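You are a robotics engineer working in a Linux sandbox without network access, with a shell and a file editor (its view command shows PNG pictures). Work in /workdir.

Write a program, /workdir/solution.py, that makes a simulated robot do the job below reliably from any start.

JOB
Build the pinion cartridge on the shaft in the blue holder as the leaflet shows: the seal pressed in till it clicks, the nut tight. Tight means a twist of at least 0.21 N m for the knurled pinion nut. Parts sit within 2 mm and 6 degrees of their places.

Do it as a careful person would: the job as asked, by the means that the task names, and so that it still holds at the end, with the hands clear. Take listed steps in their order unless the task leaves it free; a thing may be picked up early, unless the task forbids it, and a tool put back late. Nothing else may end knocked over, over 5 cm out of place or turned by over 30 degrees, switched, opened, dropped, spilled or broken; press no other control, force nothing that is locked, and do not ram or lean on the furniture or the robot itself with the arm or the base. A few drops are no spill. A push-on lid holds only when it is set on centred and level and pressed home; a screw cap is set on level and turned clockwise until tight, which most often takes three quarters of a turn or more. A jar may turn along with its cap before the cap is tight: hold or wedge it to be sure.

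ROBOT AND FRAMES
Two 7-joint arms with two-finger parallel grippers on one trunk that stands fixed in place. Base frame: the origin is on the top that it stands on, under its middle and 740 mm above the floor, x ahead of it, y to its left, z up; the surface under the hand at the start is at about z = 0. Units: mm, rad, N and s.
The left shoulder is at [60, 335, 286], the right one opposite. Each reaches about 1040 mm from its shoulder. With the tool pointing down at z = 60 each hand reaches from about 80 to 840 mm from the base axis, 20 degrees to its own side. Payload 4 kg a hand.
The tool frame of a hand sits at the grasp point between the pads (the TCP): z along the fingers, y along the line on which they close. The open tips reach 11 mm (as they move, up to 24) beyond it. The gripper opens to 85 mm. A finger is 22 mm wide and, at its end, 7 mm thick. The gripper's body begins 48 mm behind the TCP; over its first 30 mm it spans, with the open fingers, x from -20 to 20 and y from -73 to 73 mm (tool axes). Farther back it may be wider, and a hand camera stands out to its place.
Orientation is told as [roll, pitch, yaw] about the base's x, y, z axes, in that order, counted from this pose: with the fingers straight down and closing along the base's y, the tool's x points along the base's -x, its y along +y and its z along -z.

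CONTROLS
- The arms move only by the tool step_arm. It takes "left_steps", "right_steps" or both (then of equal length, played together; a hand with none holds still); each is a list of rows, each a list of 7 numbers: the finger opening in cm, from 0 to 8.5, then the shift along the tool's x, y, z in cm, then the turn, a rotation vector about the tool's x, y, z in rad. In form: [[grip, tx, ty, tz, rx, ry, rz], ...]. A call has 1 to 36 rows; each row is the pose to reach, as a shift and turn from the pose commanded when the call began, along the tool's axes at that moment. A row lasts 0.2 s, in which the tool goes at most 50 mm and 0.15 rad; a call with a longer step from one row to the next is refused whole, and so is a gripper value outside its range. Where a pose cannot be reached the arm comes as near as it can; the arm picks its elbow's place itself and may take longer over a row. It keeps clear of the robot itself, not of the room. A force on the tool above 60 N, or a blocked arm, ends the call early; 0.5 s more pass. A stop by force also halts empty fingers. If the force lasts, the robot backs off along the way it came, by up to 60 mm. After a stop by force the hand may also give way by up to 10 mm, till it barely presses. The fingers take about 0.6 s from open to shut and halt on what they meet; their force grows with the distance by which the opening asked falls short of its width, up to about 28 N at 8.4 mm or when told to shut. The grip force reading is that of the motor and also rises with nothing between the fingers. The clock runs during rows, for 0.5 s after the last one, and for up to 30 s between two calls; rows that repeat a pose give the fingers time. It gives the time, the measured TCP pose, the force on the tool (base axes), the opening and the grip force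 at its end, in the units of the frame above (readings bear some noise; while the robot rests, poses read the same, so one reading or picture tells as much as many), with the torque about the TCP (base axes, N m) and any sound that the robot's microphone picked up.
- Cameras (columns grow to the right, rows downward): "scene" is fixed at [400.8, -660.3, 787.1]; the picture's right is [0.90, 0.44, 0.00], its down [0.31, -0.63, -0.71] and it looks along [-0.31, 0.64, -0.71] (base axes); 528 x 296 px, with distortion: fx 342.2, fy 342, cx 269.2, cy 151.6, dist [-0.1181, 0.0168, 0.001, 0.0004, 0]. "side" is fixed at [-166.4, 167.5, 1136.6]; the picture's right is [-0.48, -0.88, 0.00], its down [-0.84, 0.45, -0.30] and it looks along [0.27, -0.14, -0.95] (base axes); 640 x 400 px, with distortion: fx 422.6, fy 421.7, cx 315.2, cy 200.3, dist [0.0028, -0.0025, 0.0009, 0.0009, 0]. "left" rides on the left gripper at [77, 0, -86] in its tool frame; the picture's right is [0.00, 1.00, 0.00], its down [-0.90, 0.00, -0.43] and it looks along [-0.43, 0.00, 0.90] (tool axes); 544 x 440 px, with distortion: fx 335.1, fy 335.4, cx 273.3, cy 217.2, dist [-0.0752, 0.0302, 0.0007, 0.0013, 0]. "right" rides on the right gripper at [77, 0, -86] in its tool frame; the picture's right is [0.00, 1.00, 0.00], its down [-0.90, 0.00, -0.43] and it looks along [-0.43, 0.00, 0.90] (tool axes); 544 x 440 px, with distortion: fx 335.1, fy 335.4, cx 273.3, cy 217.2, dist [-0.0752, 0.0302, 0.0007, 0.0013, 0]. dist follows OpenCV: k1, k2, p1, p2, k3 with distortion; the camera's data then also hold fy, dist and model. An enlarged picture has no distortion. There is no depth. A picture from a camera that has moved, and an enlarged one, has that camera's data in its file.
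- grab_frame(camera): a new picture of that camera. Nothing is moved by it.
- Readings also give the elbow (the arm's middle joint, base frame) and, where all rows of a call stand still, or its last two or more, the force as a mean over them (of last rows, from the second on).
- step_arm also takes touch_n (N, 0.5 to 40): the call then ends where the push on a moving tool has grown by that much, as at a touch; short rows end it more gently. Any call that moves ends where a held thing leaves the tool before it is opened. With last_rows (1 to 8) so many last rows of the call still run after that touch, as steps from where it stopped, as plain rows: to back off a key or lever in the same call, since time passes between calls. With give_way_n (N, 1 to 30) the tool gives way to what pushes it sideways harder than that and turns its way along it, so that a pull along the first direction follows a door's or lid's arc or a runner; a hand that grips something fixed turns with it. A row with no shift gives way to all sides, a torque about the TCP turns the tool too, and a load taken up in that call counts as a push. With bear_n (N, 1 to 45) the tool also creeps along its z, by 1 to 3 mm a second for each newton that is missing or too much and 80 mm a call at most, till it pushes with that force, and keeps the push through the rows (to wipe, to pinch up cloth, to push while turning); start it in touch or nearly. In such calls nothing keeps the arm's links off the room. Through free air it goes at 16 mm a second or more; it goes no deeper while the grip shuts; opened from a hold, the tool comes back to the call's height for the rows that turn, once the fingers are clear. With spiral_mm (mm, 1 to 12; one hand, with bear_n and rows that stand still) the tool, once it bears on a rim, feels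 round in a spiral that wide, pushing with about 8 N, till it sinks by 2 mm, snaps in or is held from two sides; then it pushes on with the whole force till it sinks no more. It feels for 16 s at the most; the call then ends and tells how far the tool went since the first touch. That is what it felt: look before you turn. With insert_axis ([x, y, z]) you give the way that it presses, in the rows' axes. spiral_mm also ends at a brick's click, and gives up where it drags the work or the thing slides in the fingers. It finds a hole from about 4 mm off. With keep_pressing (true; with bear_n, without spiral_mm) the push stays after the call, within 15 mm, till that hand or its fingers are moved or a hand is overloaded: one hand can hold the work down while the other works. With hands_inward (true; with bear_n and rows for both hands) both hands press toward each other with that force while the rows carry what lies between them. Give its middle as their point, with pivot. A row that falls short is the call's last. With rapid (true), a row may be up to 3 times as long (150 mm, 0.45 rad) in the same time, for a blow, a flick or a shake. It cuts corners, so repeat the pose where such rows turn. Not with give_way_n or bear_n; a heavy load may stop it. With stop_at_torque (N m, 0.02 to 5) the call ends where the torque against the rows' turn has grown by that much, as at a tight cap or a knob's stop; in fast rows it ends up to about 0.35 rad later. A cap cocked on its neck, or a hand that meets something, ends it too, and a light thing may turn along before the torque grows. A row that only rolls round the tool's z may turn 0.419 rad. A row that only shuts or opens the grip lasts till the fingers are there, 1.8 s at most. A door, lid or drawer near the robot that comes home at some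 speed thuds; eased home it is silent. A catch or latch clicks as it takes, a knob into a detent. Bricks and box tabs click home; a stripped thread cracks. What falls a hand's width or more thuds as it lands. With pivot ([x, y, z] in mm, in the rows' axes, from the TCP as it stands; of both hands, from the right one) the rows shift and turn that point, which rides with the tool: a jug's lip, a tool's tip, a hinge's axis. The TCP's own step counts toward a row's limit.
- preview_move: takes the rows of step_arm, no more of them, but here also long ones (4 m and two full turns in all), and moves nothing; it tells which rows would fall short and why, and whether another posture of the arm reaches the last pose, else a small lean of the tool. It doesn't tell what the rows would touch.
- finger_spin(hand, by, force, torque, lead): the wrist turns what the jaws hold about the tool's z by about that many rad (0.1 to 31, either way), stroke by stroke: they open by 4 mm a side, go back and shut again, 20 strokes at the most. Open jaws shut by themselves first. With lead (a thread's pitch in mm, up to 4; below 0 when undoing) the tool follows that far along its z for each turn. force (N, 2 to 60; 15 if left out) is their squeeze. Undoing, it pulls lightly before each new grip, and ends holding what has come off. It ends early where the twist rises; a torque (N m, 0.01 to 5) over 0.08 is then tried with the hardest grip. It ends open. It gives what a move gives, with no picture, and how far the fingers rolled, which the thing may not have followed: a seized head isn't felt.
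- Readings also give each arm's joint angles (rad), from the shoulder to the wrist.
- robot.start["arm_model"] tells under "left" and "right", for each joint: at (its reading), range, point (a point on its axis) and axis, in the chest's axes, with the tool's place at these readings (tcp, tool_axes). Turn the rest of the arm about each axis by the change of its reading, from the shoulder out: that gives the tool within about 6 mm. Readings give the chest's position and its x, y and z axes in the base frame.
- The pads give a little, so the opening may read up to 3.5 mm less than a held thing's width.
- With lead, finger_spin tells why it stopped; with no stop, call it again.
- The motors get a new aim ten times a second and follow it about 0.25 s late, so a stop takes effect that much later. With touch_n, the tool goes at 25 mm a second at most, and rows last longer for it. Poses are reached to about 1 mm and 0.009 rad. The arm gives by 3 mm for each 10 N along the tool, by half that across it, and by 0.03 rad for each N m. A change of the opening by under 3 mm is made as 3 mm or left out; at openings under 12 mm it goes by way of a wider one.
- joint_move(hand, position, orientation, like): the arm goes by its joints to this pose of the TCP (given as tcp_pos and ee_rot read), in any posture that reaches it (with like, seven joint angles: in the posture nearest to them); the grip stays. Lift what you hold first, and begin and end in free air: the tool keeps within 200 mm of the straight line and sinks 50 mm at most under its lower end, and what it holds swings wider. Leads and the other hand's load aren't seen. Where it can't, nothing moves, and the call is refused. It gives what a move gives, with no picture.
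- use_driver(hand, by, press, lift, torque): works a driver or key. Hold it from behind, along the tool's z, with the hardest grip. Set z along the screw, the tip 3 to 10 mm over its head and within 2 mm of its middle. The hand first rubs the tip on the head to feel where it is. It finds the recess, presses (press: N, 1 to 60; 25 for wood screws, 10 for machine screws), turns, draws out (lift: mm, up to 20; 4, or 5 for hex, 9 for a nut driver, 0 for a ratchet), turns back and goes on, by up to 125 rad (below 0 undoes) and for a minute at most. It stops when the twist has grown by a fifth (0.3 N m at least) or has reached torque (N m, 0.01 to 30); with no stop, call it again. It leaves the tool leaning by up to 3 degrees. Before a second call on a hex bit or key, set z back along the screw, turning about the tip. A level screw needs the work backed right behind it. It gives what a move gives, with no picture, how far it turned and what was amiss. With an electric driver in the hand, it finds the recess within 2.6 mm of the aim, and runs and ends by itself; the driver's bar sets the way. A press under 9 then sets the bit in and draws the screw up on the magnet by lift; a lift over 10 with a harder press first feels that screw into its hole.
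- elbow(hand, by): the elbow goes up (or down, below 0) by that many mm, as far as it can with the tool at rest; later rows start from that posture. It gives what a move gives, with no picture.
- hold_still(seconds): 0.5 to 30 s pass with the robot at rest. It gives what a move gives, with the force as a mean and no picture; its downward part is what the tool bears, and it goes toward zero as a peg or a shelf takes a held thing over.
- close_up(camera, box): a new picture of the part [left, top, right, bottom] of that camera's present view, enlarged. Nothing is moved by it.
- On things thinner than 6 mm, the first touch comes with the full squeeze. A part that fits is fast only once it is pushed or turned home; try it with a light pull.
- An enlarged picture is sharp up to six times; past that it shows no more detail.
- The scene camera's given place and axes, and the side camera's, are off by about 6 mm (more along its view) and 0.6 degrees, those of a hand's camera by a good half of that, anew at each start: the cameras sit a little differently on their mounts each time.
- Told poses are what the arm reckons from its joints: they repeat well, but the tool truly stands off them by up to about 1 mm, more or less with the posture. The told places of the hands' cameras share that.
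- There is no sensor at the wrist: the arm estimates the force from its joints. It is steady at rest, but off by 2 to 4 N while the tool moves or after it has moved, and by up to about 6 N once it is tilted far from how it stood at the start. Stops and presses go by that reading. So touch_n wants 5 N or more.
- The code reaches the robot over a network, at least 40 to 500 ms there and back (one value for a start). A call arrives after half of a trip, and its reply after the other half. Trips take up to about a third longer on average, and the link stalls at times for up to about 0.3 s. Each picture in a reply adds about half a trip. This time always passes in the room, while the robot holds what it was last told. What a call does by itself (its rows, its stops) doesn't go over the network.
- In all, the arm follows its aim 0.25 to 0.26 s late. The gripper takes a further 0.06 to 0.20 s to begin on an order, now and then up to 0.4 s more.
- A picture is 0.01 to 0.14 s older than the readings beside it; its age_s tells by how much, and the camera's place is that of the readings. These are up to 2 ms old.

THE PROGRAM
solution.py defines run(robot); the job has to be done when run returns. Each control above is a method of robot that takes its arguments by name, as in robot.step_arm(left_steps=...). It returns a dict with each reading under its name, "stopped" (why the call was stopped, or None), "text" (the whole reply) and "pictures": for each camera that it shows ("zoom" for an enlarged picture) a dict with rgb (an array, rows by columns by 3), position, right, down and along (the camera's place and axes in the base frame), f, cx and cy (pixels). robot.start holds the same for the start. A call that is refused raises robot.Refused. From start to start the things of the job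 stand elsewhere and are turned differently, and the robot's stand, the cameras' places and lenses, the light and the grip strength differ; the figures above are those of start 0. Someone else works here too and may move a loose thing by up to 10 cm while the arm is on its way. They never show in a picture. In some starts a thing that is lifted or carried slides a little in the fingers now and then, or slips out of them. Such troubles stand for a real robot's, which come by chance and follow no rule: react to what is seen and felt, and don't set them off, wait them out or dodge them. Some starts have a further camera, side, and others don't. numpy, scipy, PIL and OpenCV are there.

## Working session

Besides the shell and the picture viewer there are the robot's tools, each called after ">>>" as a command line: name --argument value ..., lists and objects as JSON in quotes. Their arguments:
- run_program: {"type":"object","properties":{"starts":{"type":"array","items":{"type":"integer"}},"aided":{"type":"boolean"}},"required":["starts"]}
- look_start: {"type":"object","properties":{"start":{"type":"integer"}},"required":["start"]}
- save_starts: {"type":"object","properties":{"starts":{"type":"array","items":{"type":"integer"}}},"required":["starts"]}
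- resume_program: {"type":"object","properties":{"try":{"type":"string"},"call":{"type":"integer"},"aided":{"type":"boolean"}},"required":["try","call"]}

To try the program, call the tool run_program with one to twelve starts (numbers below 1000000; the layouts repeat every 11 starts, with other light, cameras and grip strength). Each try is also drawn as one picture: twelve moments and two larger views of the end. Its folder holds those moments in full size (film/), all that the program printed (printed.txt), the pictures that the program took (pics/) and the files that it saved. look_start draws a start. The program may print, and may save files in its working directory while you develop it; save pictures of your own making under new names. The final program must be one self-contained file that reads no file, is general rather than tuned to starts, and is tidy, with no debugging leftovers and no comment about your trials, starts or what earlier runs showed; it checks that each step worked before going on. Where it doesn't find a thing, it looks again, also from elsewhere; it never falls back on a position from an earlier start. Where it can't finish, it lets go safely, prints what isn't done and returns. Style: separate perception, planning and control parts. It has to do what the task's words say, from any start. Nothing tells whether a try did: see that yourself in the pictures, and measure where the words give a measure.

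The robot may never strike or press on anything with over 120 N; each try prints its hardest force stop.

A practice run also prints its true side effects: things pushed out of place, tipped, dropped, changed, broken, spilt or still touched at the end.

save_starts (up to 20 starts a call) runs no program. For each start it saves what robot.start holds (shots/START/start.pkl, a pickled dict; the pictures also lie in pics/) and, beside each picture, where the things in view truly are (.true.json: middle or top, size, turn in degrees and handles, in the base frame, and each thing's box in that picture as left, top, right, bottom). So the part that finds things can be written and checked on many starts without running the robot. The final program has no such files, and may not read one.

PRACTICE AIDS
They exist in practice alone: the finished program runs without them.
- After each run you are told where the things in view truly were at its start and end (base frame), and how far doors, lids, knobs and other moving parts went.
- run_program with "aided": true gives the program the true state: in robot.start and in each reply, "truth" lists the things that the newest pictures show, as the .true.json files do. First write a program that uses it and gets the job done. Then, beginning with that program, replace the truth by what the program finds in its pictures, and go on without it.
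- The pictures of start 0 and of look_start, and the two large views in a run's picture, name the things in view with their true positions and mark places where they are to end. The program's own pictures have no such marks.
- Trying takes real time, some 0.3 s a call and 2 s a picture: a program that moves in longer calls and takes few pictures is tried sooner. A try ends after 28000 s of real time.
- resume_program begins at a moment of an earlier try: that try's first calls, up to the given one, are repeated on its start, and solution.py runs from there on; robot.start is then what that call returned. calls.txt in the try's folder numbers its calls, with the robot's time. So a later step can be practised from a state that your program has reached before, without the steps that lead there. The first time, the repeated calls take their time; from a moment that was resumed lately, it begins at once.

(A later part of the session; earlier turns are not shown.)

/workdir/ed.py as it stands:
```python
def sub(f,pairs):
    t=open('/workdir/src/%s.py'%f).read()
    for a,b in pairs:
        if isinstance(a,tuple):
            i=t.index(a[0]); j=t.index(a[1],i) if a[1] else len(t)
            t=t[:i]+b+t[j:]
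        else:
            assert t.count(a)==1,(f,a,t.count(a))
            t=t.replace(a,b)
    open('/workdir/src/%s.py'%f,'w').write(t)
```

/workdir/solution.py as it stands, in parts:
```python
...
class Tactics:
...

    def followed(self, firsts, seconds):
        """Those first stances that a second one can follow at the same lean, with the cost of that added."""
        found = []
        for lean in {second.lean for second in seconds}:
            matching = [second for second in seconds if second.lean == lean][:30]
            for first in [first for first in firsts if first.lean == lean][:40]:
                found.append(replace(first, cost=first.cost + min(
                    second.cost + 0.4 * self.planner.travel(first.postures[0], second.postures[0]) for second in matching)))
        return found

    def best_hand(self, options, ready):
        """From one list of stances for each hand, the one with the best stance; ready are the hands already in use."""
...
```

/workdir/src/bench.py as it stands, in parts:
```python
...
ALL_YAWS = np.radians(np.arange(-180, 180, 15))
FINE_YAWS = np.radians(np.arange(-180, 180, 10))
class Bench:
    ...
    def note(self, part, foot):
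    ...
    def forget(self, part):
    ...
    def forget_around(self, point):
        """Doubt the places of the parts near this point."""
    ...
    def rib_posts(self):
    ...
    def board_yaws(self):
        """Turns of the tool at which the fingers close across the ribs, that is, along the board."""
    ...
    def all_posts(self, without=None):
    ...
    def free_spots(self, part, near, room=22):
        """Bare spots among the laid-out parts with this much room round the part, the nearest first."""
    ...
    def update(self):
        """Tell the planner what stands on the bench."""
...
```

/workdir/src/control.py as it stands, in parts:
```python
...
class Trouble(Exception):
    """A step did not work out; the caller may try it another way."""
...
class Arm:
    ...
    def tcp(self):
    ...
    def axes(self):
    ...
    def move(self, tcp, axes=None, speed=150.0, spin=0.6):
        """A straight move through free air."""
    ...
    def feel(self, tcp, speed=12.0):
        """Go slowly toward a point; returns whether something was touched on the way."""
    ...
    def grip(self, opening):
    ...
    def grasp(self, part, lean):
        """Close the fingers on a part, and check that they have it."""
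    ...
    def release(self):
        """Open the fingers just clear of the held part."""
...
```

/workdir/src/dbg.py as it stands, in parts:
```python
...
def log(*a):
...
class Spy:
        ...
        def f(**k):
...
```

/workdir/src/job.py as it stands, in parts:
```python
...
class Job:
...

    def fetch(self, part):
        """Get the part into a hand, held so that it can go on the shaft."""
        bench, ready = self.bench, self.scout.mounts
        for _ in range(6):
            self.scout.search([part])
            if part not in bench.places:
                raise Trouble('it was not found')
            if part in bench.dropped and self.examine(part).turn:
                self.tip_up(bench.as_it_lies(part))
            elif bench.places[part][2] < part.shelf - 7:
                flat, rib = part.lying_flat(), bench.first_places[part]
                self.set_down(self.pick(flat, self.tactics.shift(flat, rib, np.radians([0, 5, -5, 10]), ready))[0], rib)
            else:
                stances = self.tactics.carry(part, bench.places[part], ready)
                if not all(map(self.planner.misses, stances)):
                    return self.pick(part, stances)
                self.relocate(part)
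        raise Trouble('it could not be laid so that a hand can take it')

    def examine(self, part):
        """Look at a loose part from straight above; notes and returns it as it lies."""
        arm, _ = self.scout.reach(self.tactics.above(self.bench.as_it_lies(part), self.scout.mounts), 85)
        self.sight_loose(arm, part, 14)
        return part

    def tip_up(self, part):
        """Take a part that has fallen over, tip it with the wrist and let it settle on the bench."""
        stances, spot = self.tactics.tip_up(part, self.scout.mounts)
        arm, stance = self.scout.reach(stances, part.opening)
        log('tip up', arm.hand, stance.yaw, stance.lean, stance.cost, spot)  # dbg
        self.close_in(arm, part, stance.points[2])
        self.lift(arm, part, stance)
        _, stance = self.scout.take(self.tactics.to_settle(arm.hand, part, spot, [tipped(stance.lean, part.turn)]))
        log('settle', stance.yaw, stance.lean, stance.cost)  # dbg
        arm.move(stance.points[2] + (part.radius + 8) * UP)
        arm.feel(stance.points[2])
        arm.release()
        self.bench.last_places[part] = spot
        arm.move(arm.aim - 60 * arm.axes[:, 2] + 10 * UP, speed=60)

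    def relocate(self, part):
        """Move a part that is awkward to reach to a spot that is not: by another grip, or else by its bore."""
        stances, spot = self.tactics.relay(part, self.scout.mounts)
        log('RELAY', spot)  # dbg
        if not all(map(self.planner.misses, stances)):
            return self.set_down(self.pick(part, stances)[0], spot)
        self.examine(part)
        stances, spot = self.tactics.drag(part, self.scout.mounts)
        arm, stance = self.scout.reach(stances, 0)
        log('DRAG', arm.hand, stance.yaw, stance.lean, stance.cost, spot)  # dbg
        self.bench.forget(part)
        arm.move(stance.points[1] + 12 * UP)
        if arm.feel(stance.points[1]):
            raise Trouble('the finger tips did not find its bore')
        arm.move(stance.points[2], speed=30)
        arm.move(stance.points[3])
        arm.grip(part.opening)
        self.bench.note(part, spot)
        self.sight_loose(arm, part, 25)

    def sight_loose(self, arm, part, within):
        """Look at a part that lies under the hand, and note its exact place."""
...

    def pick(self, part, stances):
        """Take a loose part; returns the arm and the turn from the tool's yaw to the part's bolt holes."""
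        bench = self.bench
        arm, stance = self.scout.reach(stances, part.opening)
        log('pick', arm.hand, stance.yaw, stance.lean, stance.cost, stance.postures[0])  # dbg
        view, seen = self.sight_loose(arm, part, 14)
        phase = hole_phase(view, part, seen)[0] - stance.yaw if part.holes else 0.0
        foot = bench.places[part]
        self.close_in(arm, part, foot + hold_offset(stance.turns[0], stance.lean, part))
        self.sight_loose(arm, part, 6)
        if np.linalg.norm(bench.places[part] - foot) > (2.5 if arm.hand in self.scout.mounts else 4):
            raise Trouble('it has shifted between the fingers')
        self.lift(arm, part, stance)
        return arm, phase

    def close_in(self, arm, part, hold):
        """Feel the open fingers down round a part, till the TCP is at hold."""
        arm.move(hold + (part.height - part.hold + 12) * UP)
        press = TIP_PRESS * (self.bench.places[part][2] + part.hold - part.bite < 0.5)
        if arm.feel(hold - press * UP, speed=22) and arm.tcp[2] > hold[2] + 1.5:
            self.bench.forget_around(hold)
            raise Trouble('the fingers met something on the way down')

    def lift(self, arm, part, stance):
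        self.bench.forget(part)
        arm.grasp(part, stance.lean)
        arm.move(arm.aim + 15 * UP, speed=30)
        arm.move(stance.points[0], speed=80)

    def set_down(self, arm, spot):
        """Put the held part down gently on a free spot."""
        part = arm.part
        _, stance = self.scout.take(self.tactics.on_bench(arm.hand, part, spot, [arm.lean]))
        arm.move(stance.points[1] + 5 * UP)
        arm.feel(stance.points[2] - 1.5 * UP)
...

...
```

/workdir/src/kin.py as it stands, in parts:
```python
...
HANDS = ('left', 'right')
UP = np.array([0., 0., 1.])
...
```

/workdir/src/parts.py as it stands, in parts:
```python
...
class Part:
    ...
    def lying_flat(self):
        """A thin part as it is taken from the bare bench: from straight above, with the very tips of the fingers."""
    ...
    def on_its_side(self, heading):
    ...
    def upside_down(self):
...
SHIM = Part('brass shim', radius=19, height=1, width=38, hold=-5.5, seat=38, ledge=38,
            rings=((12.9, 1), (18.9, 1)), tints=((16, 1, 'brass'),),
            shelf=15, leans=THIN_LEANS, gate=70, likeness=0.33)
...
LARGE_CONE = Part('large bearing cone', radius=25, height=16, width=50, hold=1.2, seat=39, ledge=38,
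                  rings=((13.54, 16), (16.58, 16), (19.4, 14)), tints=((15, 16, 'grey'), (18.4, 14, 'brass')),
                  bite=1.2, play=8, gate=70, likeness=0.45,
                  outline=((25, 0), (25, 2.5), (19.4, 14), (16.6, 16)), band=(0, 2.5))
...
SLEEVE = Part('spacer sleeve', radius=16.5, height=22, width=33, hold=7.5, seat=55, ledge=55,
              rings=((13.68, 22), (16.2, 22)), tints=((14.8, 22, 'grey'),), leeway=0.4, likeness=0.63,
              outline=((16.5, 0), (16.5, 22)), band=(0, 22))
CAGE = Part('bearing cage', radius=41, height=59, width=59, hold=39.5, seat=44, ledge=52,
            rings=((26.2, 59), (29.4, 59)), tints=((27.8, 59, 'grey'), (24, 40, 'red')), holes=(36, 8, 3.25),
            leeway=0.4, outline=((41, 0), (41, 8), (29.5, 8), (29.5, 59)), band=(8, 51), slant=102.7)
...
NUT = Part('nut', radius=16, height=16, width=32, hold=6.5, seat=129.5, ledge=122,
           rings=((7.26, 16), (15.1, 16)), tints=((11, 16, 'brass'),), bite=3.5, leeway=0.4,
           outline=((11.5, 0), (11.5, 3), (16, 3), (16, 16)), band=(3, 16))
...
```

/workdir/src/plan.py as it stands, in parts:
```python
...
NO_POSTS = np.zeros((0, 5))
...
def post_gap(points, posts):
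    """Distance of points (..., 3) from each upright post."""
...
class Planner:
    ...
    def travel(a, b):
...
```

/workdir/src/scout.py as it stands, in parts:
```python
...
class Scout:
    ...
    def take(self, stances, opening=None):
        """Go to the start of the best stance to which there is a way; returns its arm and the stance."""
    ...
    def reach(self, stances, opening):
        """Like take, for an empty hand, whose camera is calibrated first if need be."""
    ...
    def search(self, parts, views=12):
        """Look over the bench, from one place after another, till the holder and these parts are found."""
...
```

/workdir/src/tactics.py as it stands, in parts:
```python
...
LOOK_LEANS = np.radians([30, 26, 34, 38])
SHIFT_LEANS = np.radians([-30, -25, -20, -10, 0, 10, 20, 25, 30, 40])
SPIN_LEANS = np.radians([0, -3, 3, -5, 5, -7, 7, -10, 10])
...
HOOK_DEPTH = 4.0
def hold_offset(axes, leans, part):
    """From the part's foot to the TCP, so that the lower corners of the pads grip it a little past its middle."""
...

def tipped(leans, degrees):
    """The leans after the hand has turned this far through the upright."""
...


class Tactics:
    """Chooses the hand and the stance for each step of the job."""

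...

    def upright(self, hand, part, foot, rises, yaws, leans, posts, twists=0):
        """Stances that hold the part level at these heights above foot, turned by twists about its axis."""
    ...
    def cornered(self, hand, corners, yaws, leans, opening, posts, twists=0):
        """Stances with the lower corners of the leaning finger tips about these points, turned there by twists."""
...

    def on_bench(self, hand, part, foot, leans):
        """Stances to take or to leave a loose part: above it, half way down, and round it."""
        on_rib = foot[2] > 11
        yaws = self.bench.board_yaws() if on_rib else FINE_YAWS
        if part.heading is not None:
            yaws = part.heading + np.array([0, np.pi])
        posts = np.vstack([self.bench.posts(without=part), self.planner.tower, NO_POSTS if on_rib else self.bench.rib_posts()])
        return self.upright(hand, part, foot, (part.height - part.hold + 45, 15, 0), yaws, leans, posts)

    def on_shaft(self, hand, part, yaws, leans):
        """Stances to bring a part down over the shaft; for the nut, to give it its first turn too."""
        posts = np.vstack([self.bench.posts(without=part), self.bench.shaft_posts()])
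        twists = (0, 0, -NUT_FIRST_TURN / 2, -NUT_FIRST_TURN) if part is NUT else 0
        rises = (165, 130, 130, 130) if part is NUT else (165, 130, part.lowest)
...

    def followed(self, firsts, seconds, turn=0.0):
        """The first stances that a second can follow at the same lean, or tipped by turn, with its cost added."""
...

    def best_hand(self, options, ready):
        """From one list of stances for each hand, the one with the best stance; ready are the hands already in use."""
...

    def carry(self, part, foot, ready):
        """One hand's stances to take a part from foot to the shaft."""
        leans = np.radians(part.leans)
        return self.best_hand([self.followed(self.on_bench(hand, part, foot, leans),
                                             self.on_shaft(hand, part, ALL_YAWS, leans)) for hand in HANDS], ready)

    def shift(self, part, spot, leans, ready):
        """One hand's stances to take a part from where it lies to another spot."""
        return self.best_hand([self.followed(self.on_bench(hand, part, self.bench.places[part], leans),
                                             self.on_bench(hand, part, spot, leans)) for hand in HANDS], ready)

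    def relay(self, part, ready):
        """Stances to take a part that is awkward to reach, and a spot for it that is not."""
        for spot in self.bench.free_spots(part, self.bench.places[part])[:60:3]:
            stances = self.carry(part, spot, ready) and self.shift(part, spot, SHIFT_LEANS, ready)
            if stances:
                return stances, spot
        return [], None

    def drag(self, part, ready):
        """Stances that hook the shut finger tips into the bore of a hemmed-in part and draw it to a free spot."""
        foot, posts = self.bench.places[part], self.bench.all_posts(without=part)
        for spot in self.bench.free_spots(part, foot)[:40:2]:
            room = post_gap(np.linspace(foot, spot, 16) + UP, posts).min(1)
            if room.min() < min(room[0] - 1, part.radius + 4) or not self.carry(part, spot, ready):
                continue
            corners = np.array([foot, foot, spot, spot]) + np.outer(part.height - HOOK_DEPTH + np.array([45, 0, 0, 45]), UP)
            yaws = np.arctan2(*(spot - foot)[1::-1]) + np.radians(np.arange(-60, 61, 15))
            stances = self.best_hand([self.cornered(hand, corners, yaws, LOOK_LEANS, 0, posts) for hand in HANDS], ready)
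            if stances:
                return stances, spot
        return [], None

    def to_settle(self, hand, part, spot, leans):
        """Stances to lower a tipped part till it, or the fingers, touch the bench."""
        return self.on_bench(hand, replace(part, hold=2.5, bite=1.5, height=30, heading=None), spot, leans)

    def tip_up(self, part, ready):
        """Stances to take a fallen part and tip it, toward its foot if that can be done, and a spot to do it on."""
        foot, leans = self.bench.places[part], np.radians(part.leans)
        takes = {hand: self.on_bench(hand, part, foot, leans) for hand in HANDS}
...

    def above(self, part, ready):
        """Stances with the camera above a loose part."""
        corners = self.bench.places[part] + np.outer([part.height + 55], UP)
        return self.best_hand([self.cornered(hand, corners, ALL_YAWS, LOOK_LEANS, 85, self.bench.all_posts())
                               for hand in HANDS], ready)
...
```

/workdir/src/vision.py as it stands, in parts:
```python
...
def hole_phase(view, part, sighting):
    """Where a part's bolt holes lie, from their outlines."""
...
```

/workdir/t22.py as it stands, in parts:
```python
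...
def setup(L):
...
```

View /workdir/m.png

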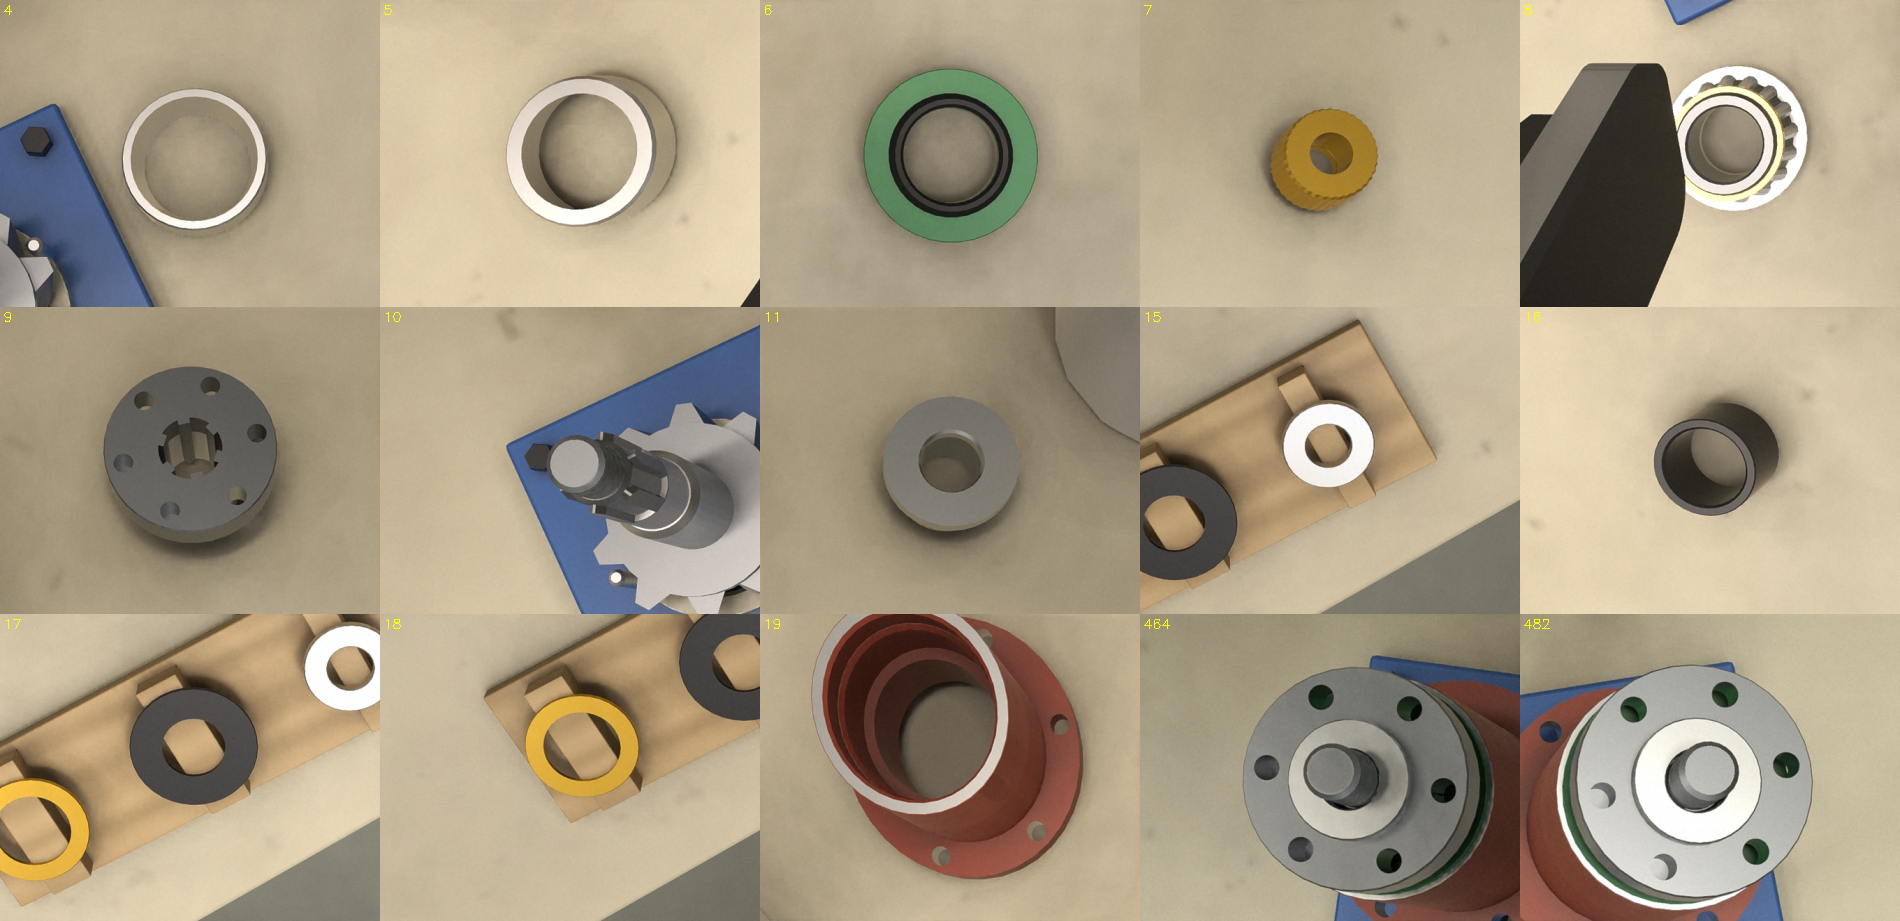

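```bash
cd /workdir && python3 - <<'E'
from ed import sub
sub('tactics',[
("SHIFT_LEANS =","CRAMPED_LEANS = np.radians([30, 36, 42, 48])\nSHIFT_LEANS ="),
(("def tipped(","class Tactics:"),""),
(("    def on_bench(","    def on_shaft("),'''    def on_bench(self, hand, part, foot, leans):
        """Stances to take or to leave a loose part: above it, half way down, and round it."""
        on_rib = foot[2] > 11
        yaws = self.bench.board_yaws() if on_rib else FINE_YAWS
        posts = np.vstack([self.bench.posts(without=part), self.planner.tower, NO_POSTS if on_rib else self.bench.rib_posts()])
        rises = (part.height - part.hold + 45, 15, 0)
        if part.heading is None:
            return self.upright(hand, part, foot, rises, yaws, leans, posts)
        # From its side, a part comes up with the end on top over which the wrist leans.
        return [replace(stance, cost=stance.cost + 10 * (stance.lean * np.cos(stance.yaw - part.heading) < 0))
                for stance in self.upright(hand, part, foot, rises, part.heading + np.array([0, np.pi]), leans, posts)]

'''),
(("    def followed(","    def best_hand("),'''    def followed(self, firsts, seconds):
        """Those first stances that a second one can follow at the same lean, with the cost of that added."""
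        found = []
        for lean in {second.lean for second in seconds}:
            matching = [second for second in seconds if second.lean == lean][:30]
            for first in [first for first in firsts if first.lean == lean][:40]:
                found.append(replace(first, cost=first.cost + min(
                    second.cost + 0.4 * self.planner.travel(first.postures[0], second.postures[0]) for second in matching)))
        return found

'''),
(("    def carry(","    def above("),'''    def carry(self, part, foot, ready):
        """One hand's stances to take a part from foot: to the shaft, or, if it has fallen over, to be tipped up."""
        leans = np.radians(part.leans)
        options = [self.on_bench(hand, part, foot, leans) for hand in HANDS]
        return self.best_hand(options if part.turn else [
            takes and self.followed(takes, self.on_shaft(hand, part, ALL_YAWS, leans))
            for hand, takes in zip(HANDS, options)], ready)

    def shift(self, part, spot, leans, ready):
        """One hand's stances to take a part from where it lies to another spot."""
        options = [self.on_bench(hand, part, self.bench.places[part], leans) for hand in HANDS]
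        return self.best_hand([takes and self.followed(takes, self.on_bench(hand, part, spot, leans))
                               for hand, takes in zip(HANDS, options)], ready)

    def relay(self, part, ready):
        """Stances to take a part that is awkward to reach, and a spot for it that is not."""
        for spot in self.bench.free_spots(part, self.bench.places[part])[:48:4]:
            stances = self.shift(part, spot, SHIFT_LEANS, ready)
            if stances and self.carry(part, spot, ready):
                return stances, spot
        return [], None

    def drag(self, part, ready):
        """Stances that hook the shut finger tips into the bore of a hemmed-in part, and a spot to draw it to."""
        foot, posts = self.bench.places[part], self.bench.all_posts(without=part)
        for spot in self.bench.free_spots(part, foot)[:40:2]:
            room = post_gap(np.linspace(foot, spot, 16) + UP, posts).min(1)
            if room.min() < min(room[0] - 1, part.radius + 4) or not self.carry(part, spot, ready):
                continue
            corners = np.array([foot + 45 * UP, foot, spot, spot + 45 * UP]) + (part.height - HOOK_DEPTH) * UP
            yaws = np.arctan2(*(spot - foot)[1::-1]) + np.radians(np.arange(-60, 61, 15))
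            stances = self.best_hand([self.cornered(hand, corners, yaws, CRAMPED_LEANS, 0, posts) for hand in HANDS], ready)
            if stances:
                return stances, spot
        return [], None

    def settle(self, hand, part, lean):
        """Stances to lower a fallen part, taken at this lean, tipped up till it touches the bench; and the spot."""
        lean -= np.sign(lean) * np.radians(part.turn)
        tipped, foot = replace(part, hold=2.5, bite=1.5, height=30, heading=None), self.bench.last_places[part]
        for spot in [*self.bench.free_spots(part, foot, 45)[:12:3], *self.bench.free_spots(part, foot)[:40:2], foot]:
            stances = self.on_bench(hand, tipped, spot, [lean])
            if stances:
                return stances, spot
        return [], None

'''),
("self.cornered(hand, corners, ALL_YAWS, LOOK_LEANS, 85, self.bench.all_posts())","self.cornered(hand, corners, ALL_YAWS, CRAMPED_LEANS, 60, self.bench.all_posts())"),
])
sub('job',[
(("    def fetch(","    def examine("),'''    def fetch(self, part):
        """Get the part into a hand, held so that it can go on the shaft."""
        bench, ready = self.bench, self.scout.mounts
        for _ in range(6):
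            self.scout.search([part])
            if part not in bench.places:
                raise Trouble('it was not found')
            lying = self.examine(part) if part in bench.dropped else part
            if bench.places[part][2] < part.shelf - 7:
                flat, rib = part.lying_flat(), bench.first_places[part]
                self.set_down(self.pick(flat, self.tactics.shift(flat, rib, np.radians([0, 5, -5, 10]), ready))[0], rib)
                continue
            stances = self.tactics.carry(lying, bench.places[part], ready)
            if all(map(self.planner.misses, stances)):
                self.relocate(lying)
            elif lying.turn:
                self.tip_up(self.pick(lying, stances)[0])
            else:
                return self.pick(part, stances)
        raise Trouble('it could not be laid so that a hand can take it')

'''),
("self.scout.mounts), 85)\n        self.sight_loose","self.scout.mounts), 60)\n        self.sight_loose"),
(("    def tip_up(","    def relocate("),'''    def tip_up(self, arm):
        """Tip a fallen part up with the wrist, and let it settle on the bench."""
        part = arm.part
        stances, spot = self.tactics.settle(arm.hand, part, arm.lean)
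        _, stance = self.scout.take(stances)
        log('settle', stance.yaw, stance.lean, stance.cost, spot)  # dbg
        arm.move(stance.points[2] + (part.radius + 8) * UP)
        arm.feel(stance.points[2])
        arm.release()
        self.bench.last_places[part] = spot
        arm.move(arm.aim - 60 * arm.axes[:, 2] + 10 * UP, speed=60)

'''),
("""        self.examine(part)
        stances, spot = self.tactics.drag""","""        part = self.examine(part)
        stances, spot = self.tactics.drag"""),
("""        arm.grip(part.opening)
        self.bench.note(part, spot)
        self.sight_loose(arm, part, 25)
""","""        self.bench.last_places[part] = spot
"""),
(("    def pick(","    def set_down("),'''    def pick(self, part, stances):
        """Take a loose part; returns the arm and the turn from the tool's yaw to the part's bolt holes."""
        bench, phase = self.bench, 0.0
        arm, stance = self.scout.reach(stances, part.opening)
        log('pick', arm.hand, stance.yaw, stance.lean, stance.cost, stance.postures[0])  # dbg
        # A fallen part has just been examined, from a better side than this stance has of it.
        if not part.turn:
            view, seen = self.sight_loose(arm, part, 14)
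            phase = hole_phase(view, part, seen)[0] - stance.yaw if part.holes else 0.0
        foot = bench.places[part]
        hold = foot + hold_offset(stance.turns[0], stance.lean, part)
        arm.move(hold + (part.height - part.hold + 12) * UP)
        press = TIP_PRESS * (foot[2] + part.hold - part.bite < 0.5)
        if arm.feel(hold - press * UP, speed=22) and arm.tcp[2] > hold[2] + 1.5:
            bench.forget_around(hold)
            raise Trouble('the fingers met something on the way down')
        if not part.turn:
            self.sight_loose(arm, part, 6)
        if np.linalg.norm(bench.places[part] - foot) > (2.5 if arm.hand in self.scout.mounts else 4):
            raise Trouble('it has shifted between the fingers')
        bench.forget(part)
        arm.grasp(part, stance.lean)
        arm.move(hold + 15 * UP, speed=30)
        arm.move(stance.points[0], speed=80)
        return arm, phase

'''),
])
E
cat > t36.py <<'E'
from t22 import *
pl,b,t=setup(1); p=LARGE_CONE
b.forget(SHIM); b.fitted.append(SHIM); b.update()
t0=time.time(); print(len(t.above(p,{'left'})),time.time()-t0)
print(t.relay(p,{'left'}),time.time()-t0)
st,spot=t.drag(p,{'left'}); print(spot,time.time()-t0,[(s.hand,round(s.yaw,2),round(s.lean,2),round(s.cost,1)) for s in st[:6]])
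for L in (0,1,2,6,7):
    pl,b,t=setup(L)
    for p in (LARGE_CONE,SLEEVE,CAGE,NUT):
        out=[]
        foot=b.places[p]
        for v in [p.upside_down()]+[p.on_its_side(h) for h in np.arange(4)*1.6]:
            b.note(v,foot); t0=time.time(); st=t.carry(v,foot,{'left'}); tag=''
            if not st:
                st,spot=t.relay(v,{'left'}); tag='R'
            s=min(st,key=pl.effort) if st else None
            if s and not tag and not t.settle(s.hand,v,s.lean)[0]: tag='NOSETTLE'
            out.append(tag+('%s%d:%.1f(%.0fs)'%(s.hand[0],np.degrees(s.lean).round(),s.cost,time.time()-t0) if s else 'NONE(%.0fs)'%(time.time()-t0)))
        b.note(p,foot); print(L,p.name,foot,*out)
E
python3 t36.py
```

```text
18 0.17219090461730957
([], None) 2.9076271057128906
[ 155. -280.    0.] 3.647826671600342 [('left', np.float64(0.92), np.float64(0.63), np.float64(2.7)), ('left', np.float64(0.65), np.float64(0.63), np.float64(2.9)), ('left', np.float64(0.39), np.float64(0.63), np.float64(3.0)), ('left', np.float64(0.92), np.float64(0.63), np.float64(3.1)), ('left', np.float64(0.92), np.float64(0.63), np.float64(3.1)), ('left', np.float64(0.65), np.float64(0.63), np.float64(3.3))]
0 large bearing cone [201.  56.   0.] r-45:0.1(0s) l35:2.4(0s) r45:0.5(0s) r-15:8.4(0s) l-15:7.3(0s)
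0 spacer sleeve [163. 240.   0.] l-45:0.0(0s) l45:0.9(0s) l45:10.4(0s) l45:10.9(0s) l45:0.4(0s)
0 bearing cage [319.  92.   0.] l-45:0.0(0s) r45:10.0(0s) r35:1.1(0s) r45:0.0(0s) l45:0.4(0s)
0 nut [ 158. -329.    0.] l-45:1.2(0s) r45:0.8(0s) RNONE(0s) r45:10.8(0s) RNONE(0s)
1 large bearing cone [ 146. -348.    0.] Rl-25:7.1(1s) RNONE(0s) RNONE(0s) RNONE(0s) RNONE(0s)
1 spacer sleeve [232. -91.   0.] l-45:0.1(0s) l-15:6.4(0s) r45:0.4(0s) l45:0.0(0s) l35:1.5(0s)
1 bearing cage [ 251. -283.    0.] l-45:0.0(0s) l-15:7.6(0s) l45:0.0(0s) l-15:7.9(0s) r45:1.4(0s)
1 nut [   4. -652.    0.] r-45:0.3(0s) r45:0.4(0s) r-15:16.3(0s) r45:10.4(0s) r-15:6.3(0s)
2 large bearing cone [250. -22.   0.] l-45:0.0(0s) l35:1.0(0s) r45:0.4(0s) l35:11.0(0s) l45:0.4(0s)
2 spacer sleeve [  52. -219.    0.] l-45:0.4(0s) Rl30:19.3(0s) l-15:6.8(0s) l45:12.4(0s) l-15:16.8(0s)
2 bearing cage [  -5. -131.    0.] l-45:0.0(0s) l45:0.2(0s) l-15:16.3(0s) l-15:8.6(0s) l-15:6.3(0s)
2 nut [315. 121.   0.] l-45:0.0(0s) r45:10.0(0s) r35:1.2(0s) r45:0.0(0s) l45:0.4(0s)
6 large bearing cone [175. -83.   0.] l-45:0.0(0s) l45:0.0(0s) r35:1.9(0s) l35:1.6(0s) l45:1.2(0s)
6 spacer sleeve [  12. -257.    0.] Rl-30:5.4(2s) RNONE(0s) l-25:9.2(0s) RNONE(0s) l-25:18.6(0s)
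6 bearing cage [  58. -151.    0.] l-45:0.0(0s) l45:0.0(0s) Rl10:7.4(1s) l35:1.7(0s) Rl10:8.2(1s)
6 nut [152. 333.   0.] l-45:1.2(0s) l45:1.9(0s) RNONE(0s) l45:11.7(0s) RNONE(0s)
7 large bearing cone [269. -73.   0.] l-45:0.1(0s) l35:1.0(0s) r45:1.6(0s) l45:0.8(0s) l45:1.1(0s)
7 spacer sleeve [ 198. -349.    0.] l-45:0.0(0s) r45:0.4(0s) l45:0.0(0s) r45:10.4(0s) r45:1.2(0s)
7 bearing cage [  56. -189.    0.] l-45:0.0(0s) l45:0.0(0s) l35:1.5(0s) l-15:7.2(0s) l35:12.6(0s)
7 nut [198. 291.   0.] l-45:0.0(0s) l45:0.5(0s) r-15:8.3(0s) l45:10.6(0s) l45:1.0(0s)
```

```bash
cd /workdir && ls && wc -l src/*.py && cat build.py && cat ed.py
```

```text
base.py
build.py
ed.py
fake.py
fake2.py
fake3.py
lathe.py
ld.py
lg.py
lg.sh
log.txt
m.png
m1.png
mont.py
mr.py
old
pics
runs
shots
solution.py
src
start0
t1.py
t10.py
t11.py
t12.py
t13.py
t14.py
t15.py
t16.py
t17.py
t18.py
t19.py
t2.py
t20.py
t21.py
t22.py
t23.py
t24.py
t25.py
t26.py
t27.py
t28.py
t29.py
t3.py
t30.py
t31.py
t32.py
t33.py
t34.py
t35.py
t36.py
t37.py
t4.py
t5.py
t6.py
t7.py
t8.py
t9.py
tints.pkl
vt.py
   131 src/bench.py
   191 src/control.py
   101 src/dbg.py
   112 src/exp1.py
    31 src/exp10.py
    22 src/exp11.py
    33 src/exp12.py
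    25 src/exp13.py
    58 src/exp14.py
    56 src/exp2.py
    42 src/exp3.py
    47 src/exp4.py
     8 src/exp5.py
    18 src/exp6.py
     7 src/exp7.py
    37 src/exp8.py
    51 src/exp9.py
   348 src/job.py
   106 src/kin.py
   124 src/parts.py
   239 src/plan.py
   164 src/scout.py
   168 src/tactics.py
   288 src/vision.py
  2407 total
"""python3 build.py [dbg [checkpoint]]"""
import sys,re
def build(dbg=False,resume=None,extra=()):
    names='kin parts plan bench tactics control vision'.split()+['dbg']*dbg+['scout','job']+list(extra)
    imports=[];body=[]
    for n in names:
        t=open(f'src/{n}.py').read()
        rest=[]
        for l in t.split('\n'):
            if re.match(r'from (kin|plan|control|parts|vision|scout|job|dbg|bench|tactics) import',l): continue
            if l.endswith('# dbg') and not dbg: continue
            if re.match(r'(import|from) \S+',l):
                if l not in imports: imports.append(l)
            else: rest.append(l)
        body.append('\n'.join(rest).strip('\n'))
    t='\n'.join(imports)+'\n\n'+'\n\n\n'.join(body)+'\n'
    return t.replace('RESUME = None','RESUME = %r'%resume) if resume else t
if __name__=='__main__':
    a=sys.argv[1:]
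    open('solution.py','w').write(build(bool(a),a[1] if len(a)>1 and a[1] else None,a[2:]))
def sub(f,pairs):
    t=open('/workdir/src/%s.py'%f).read()
    for a,b in pairs:
        if isinstance(a,tuple):
            i=t.index(a[0]); j=t.index(a[1],i) if a[1] else len(t)
            t=t[:i]+b+t[j:]
        else:
            assert t.count(a)==1,(f,a,t.count(a))
            t=t.replace(a,b)
    open('/workdir/src/%s.py'%f,'w').write(t)
```

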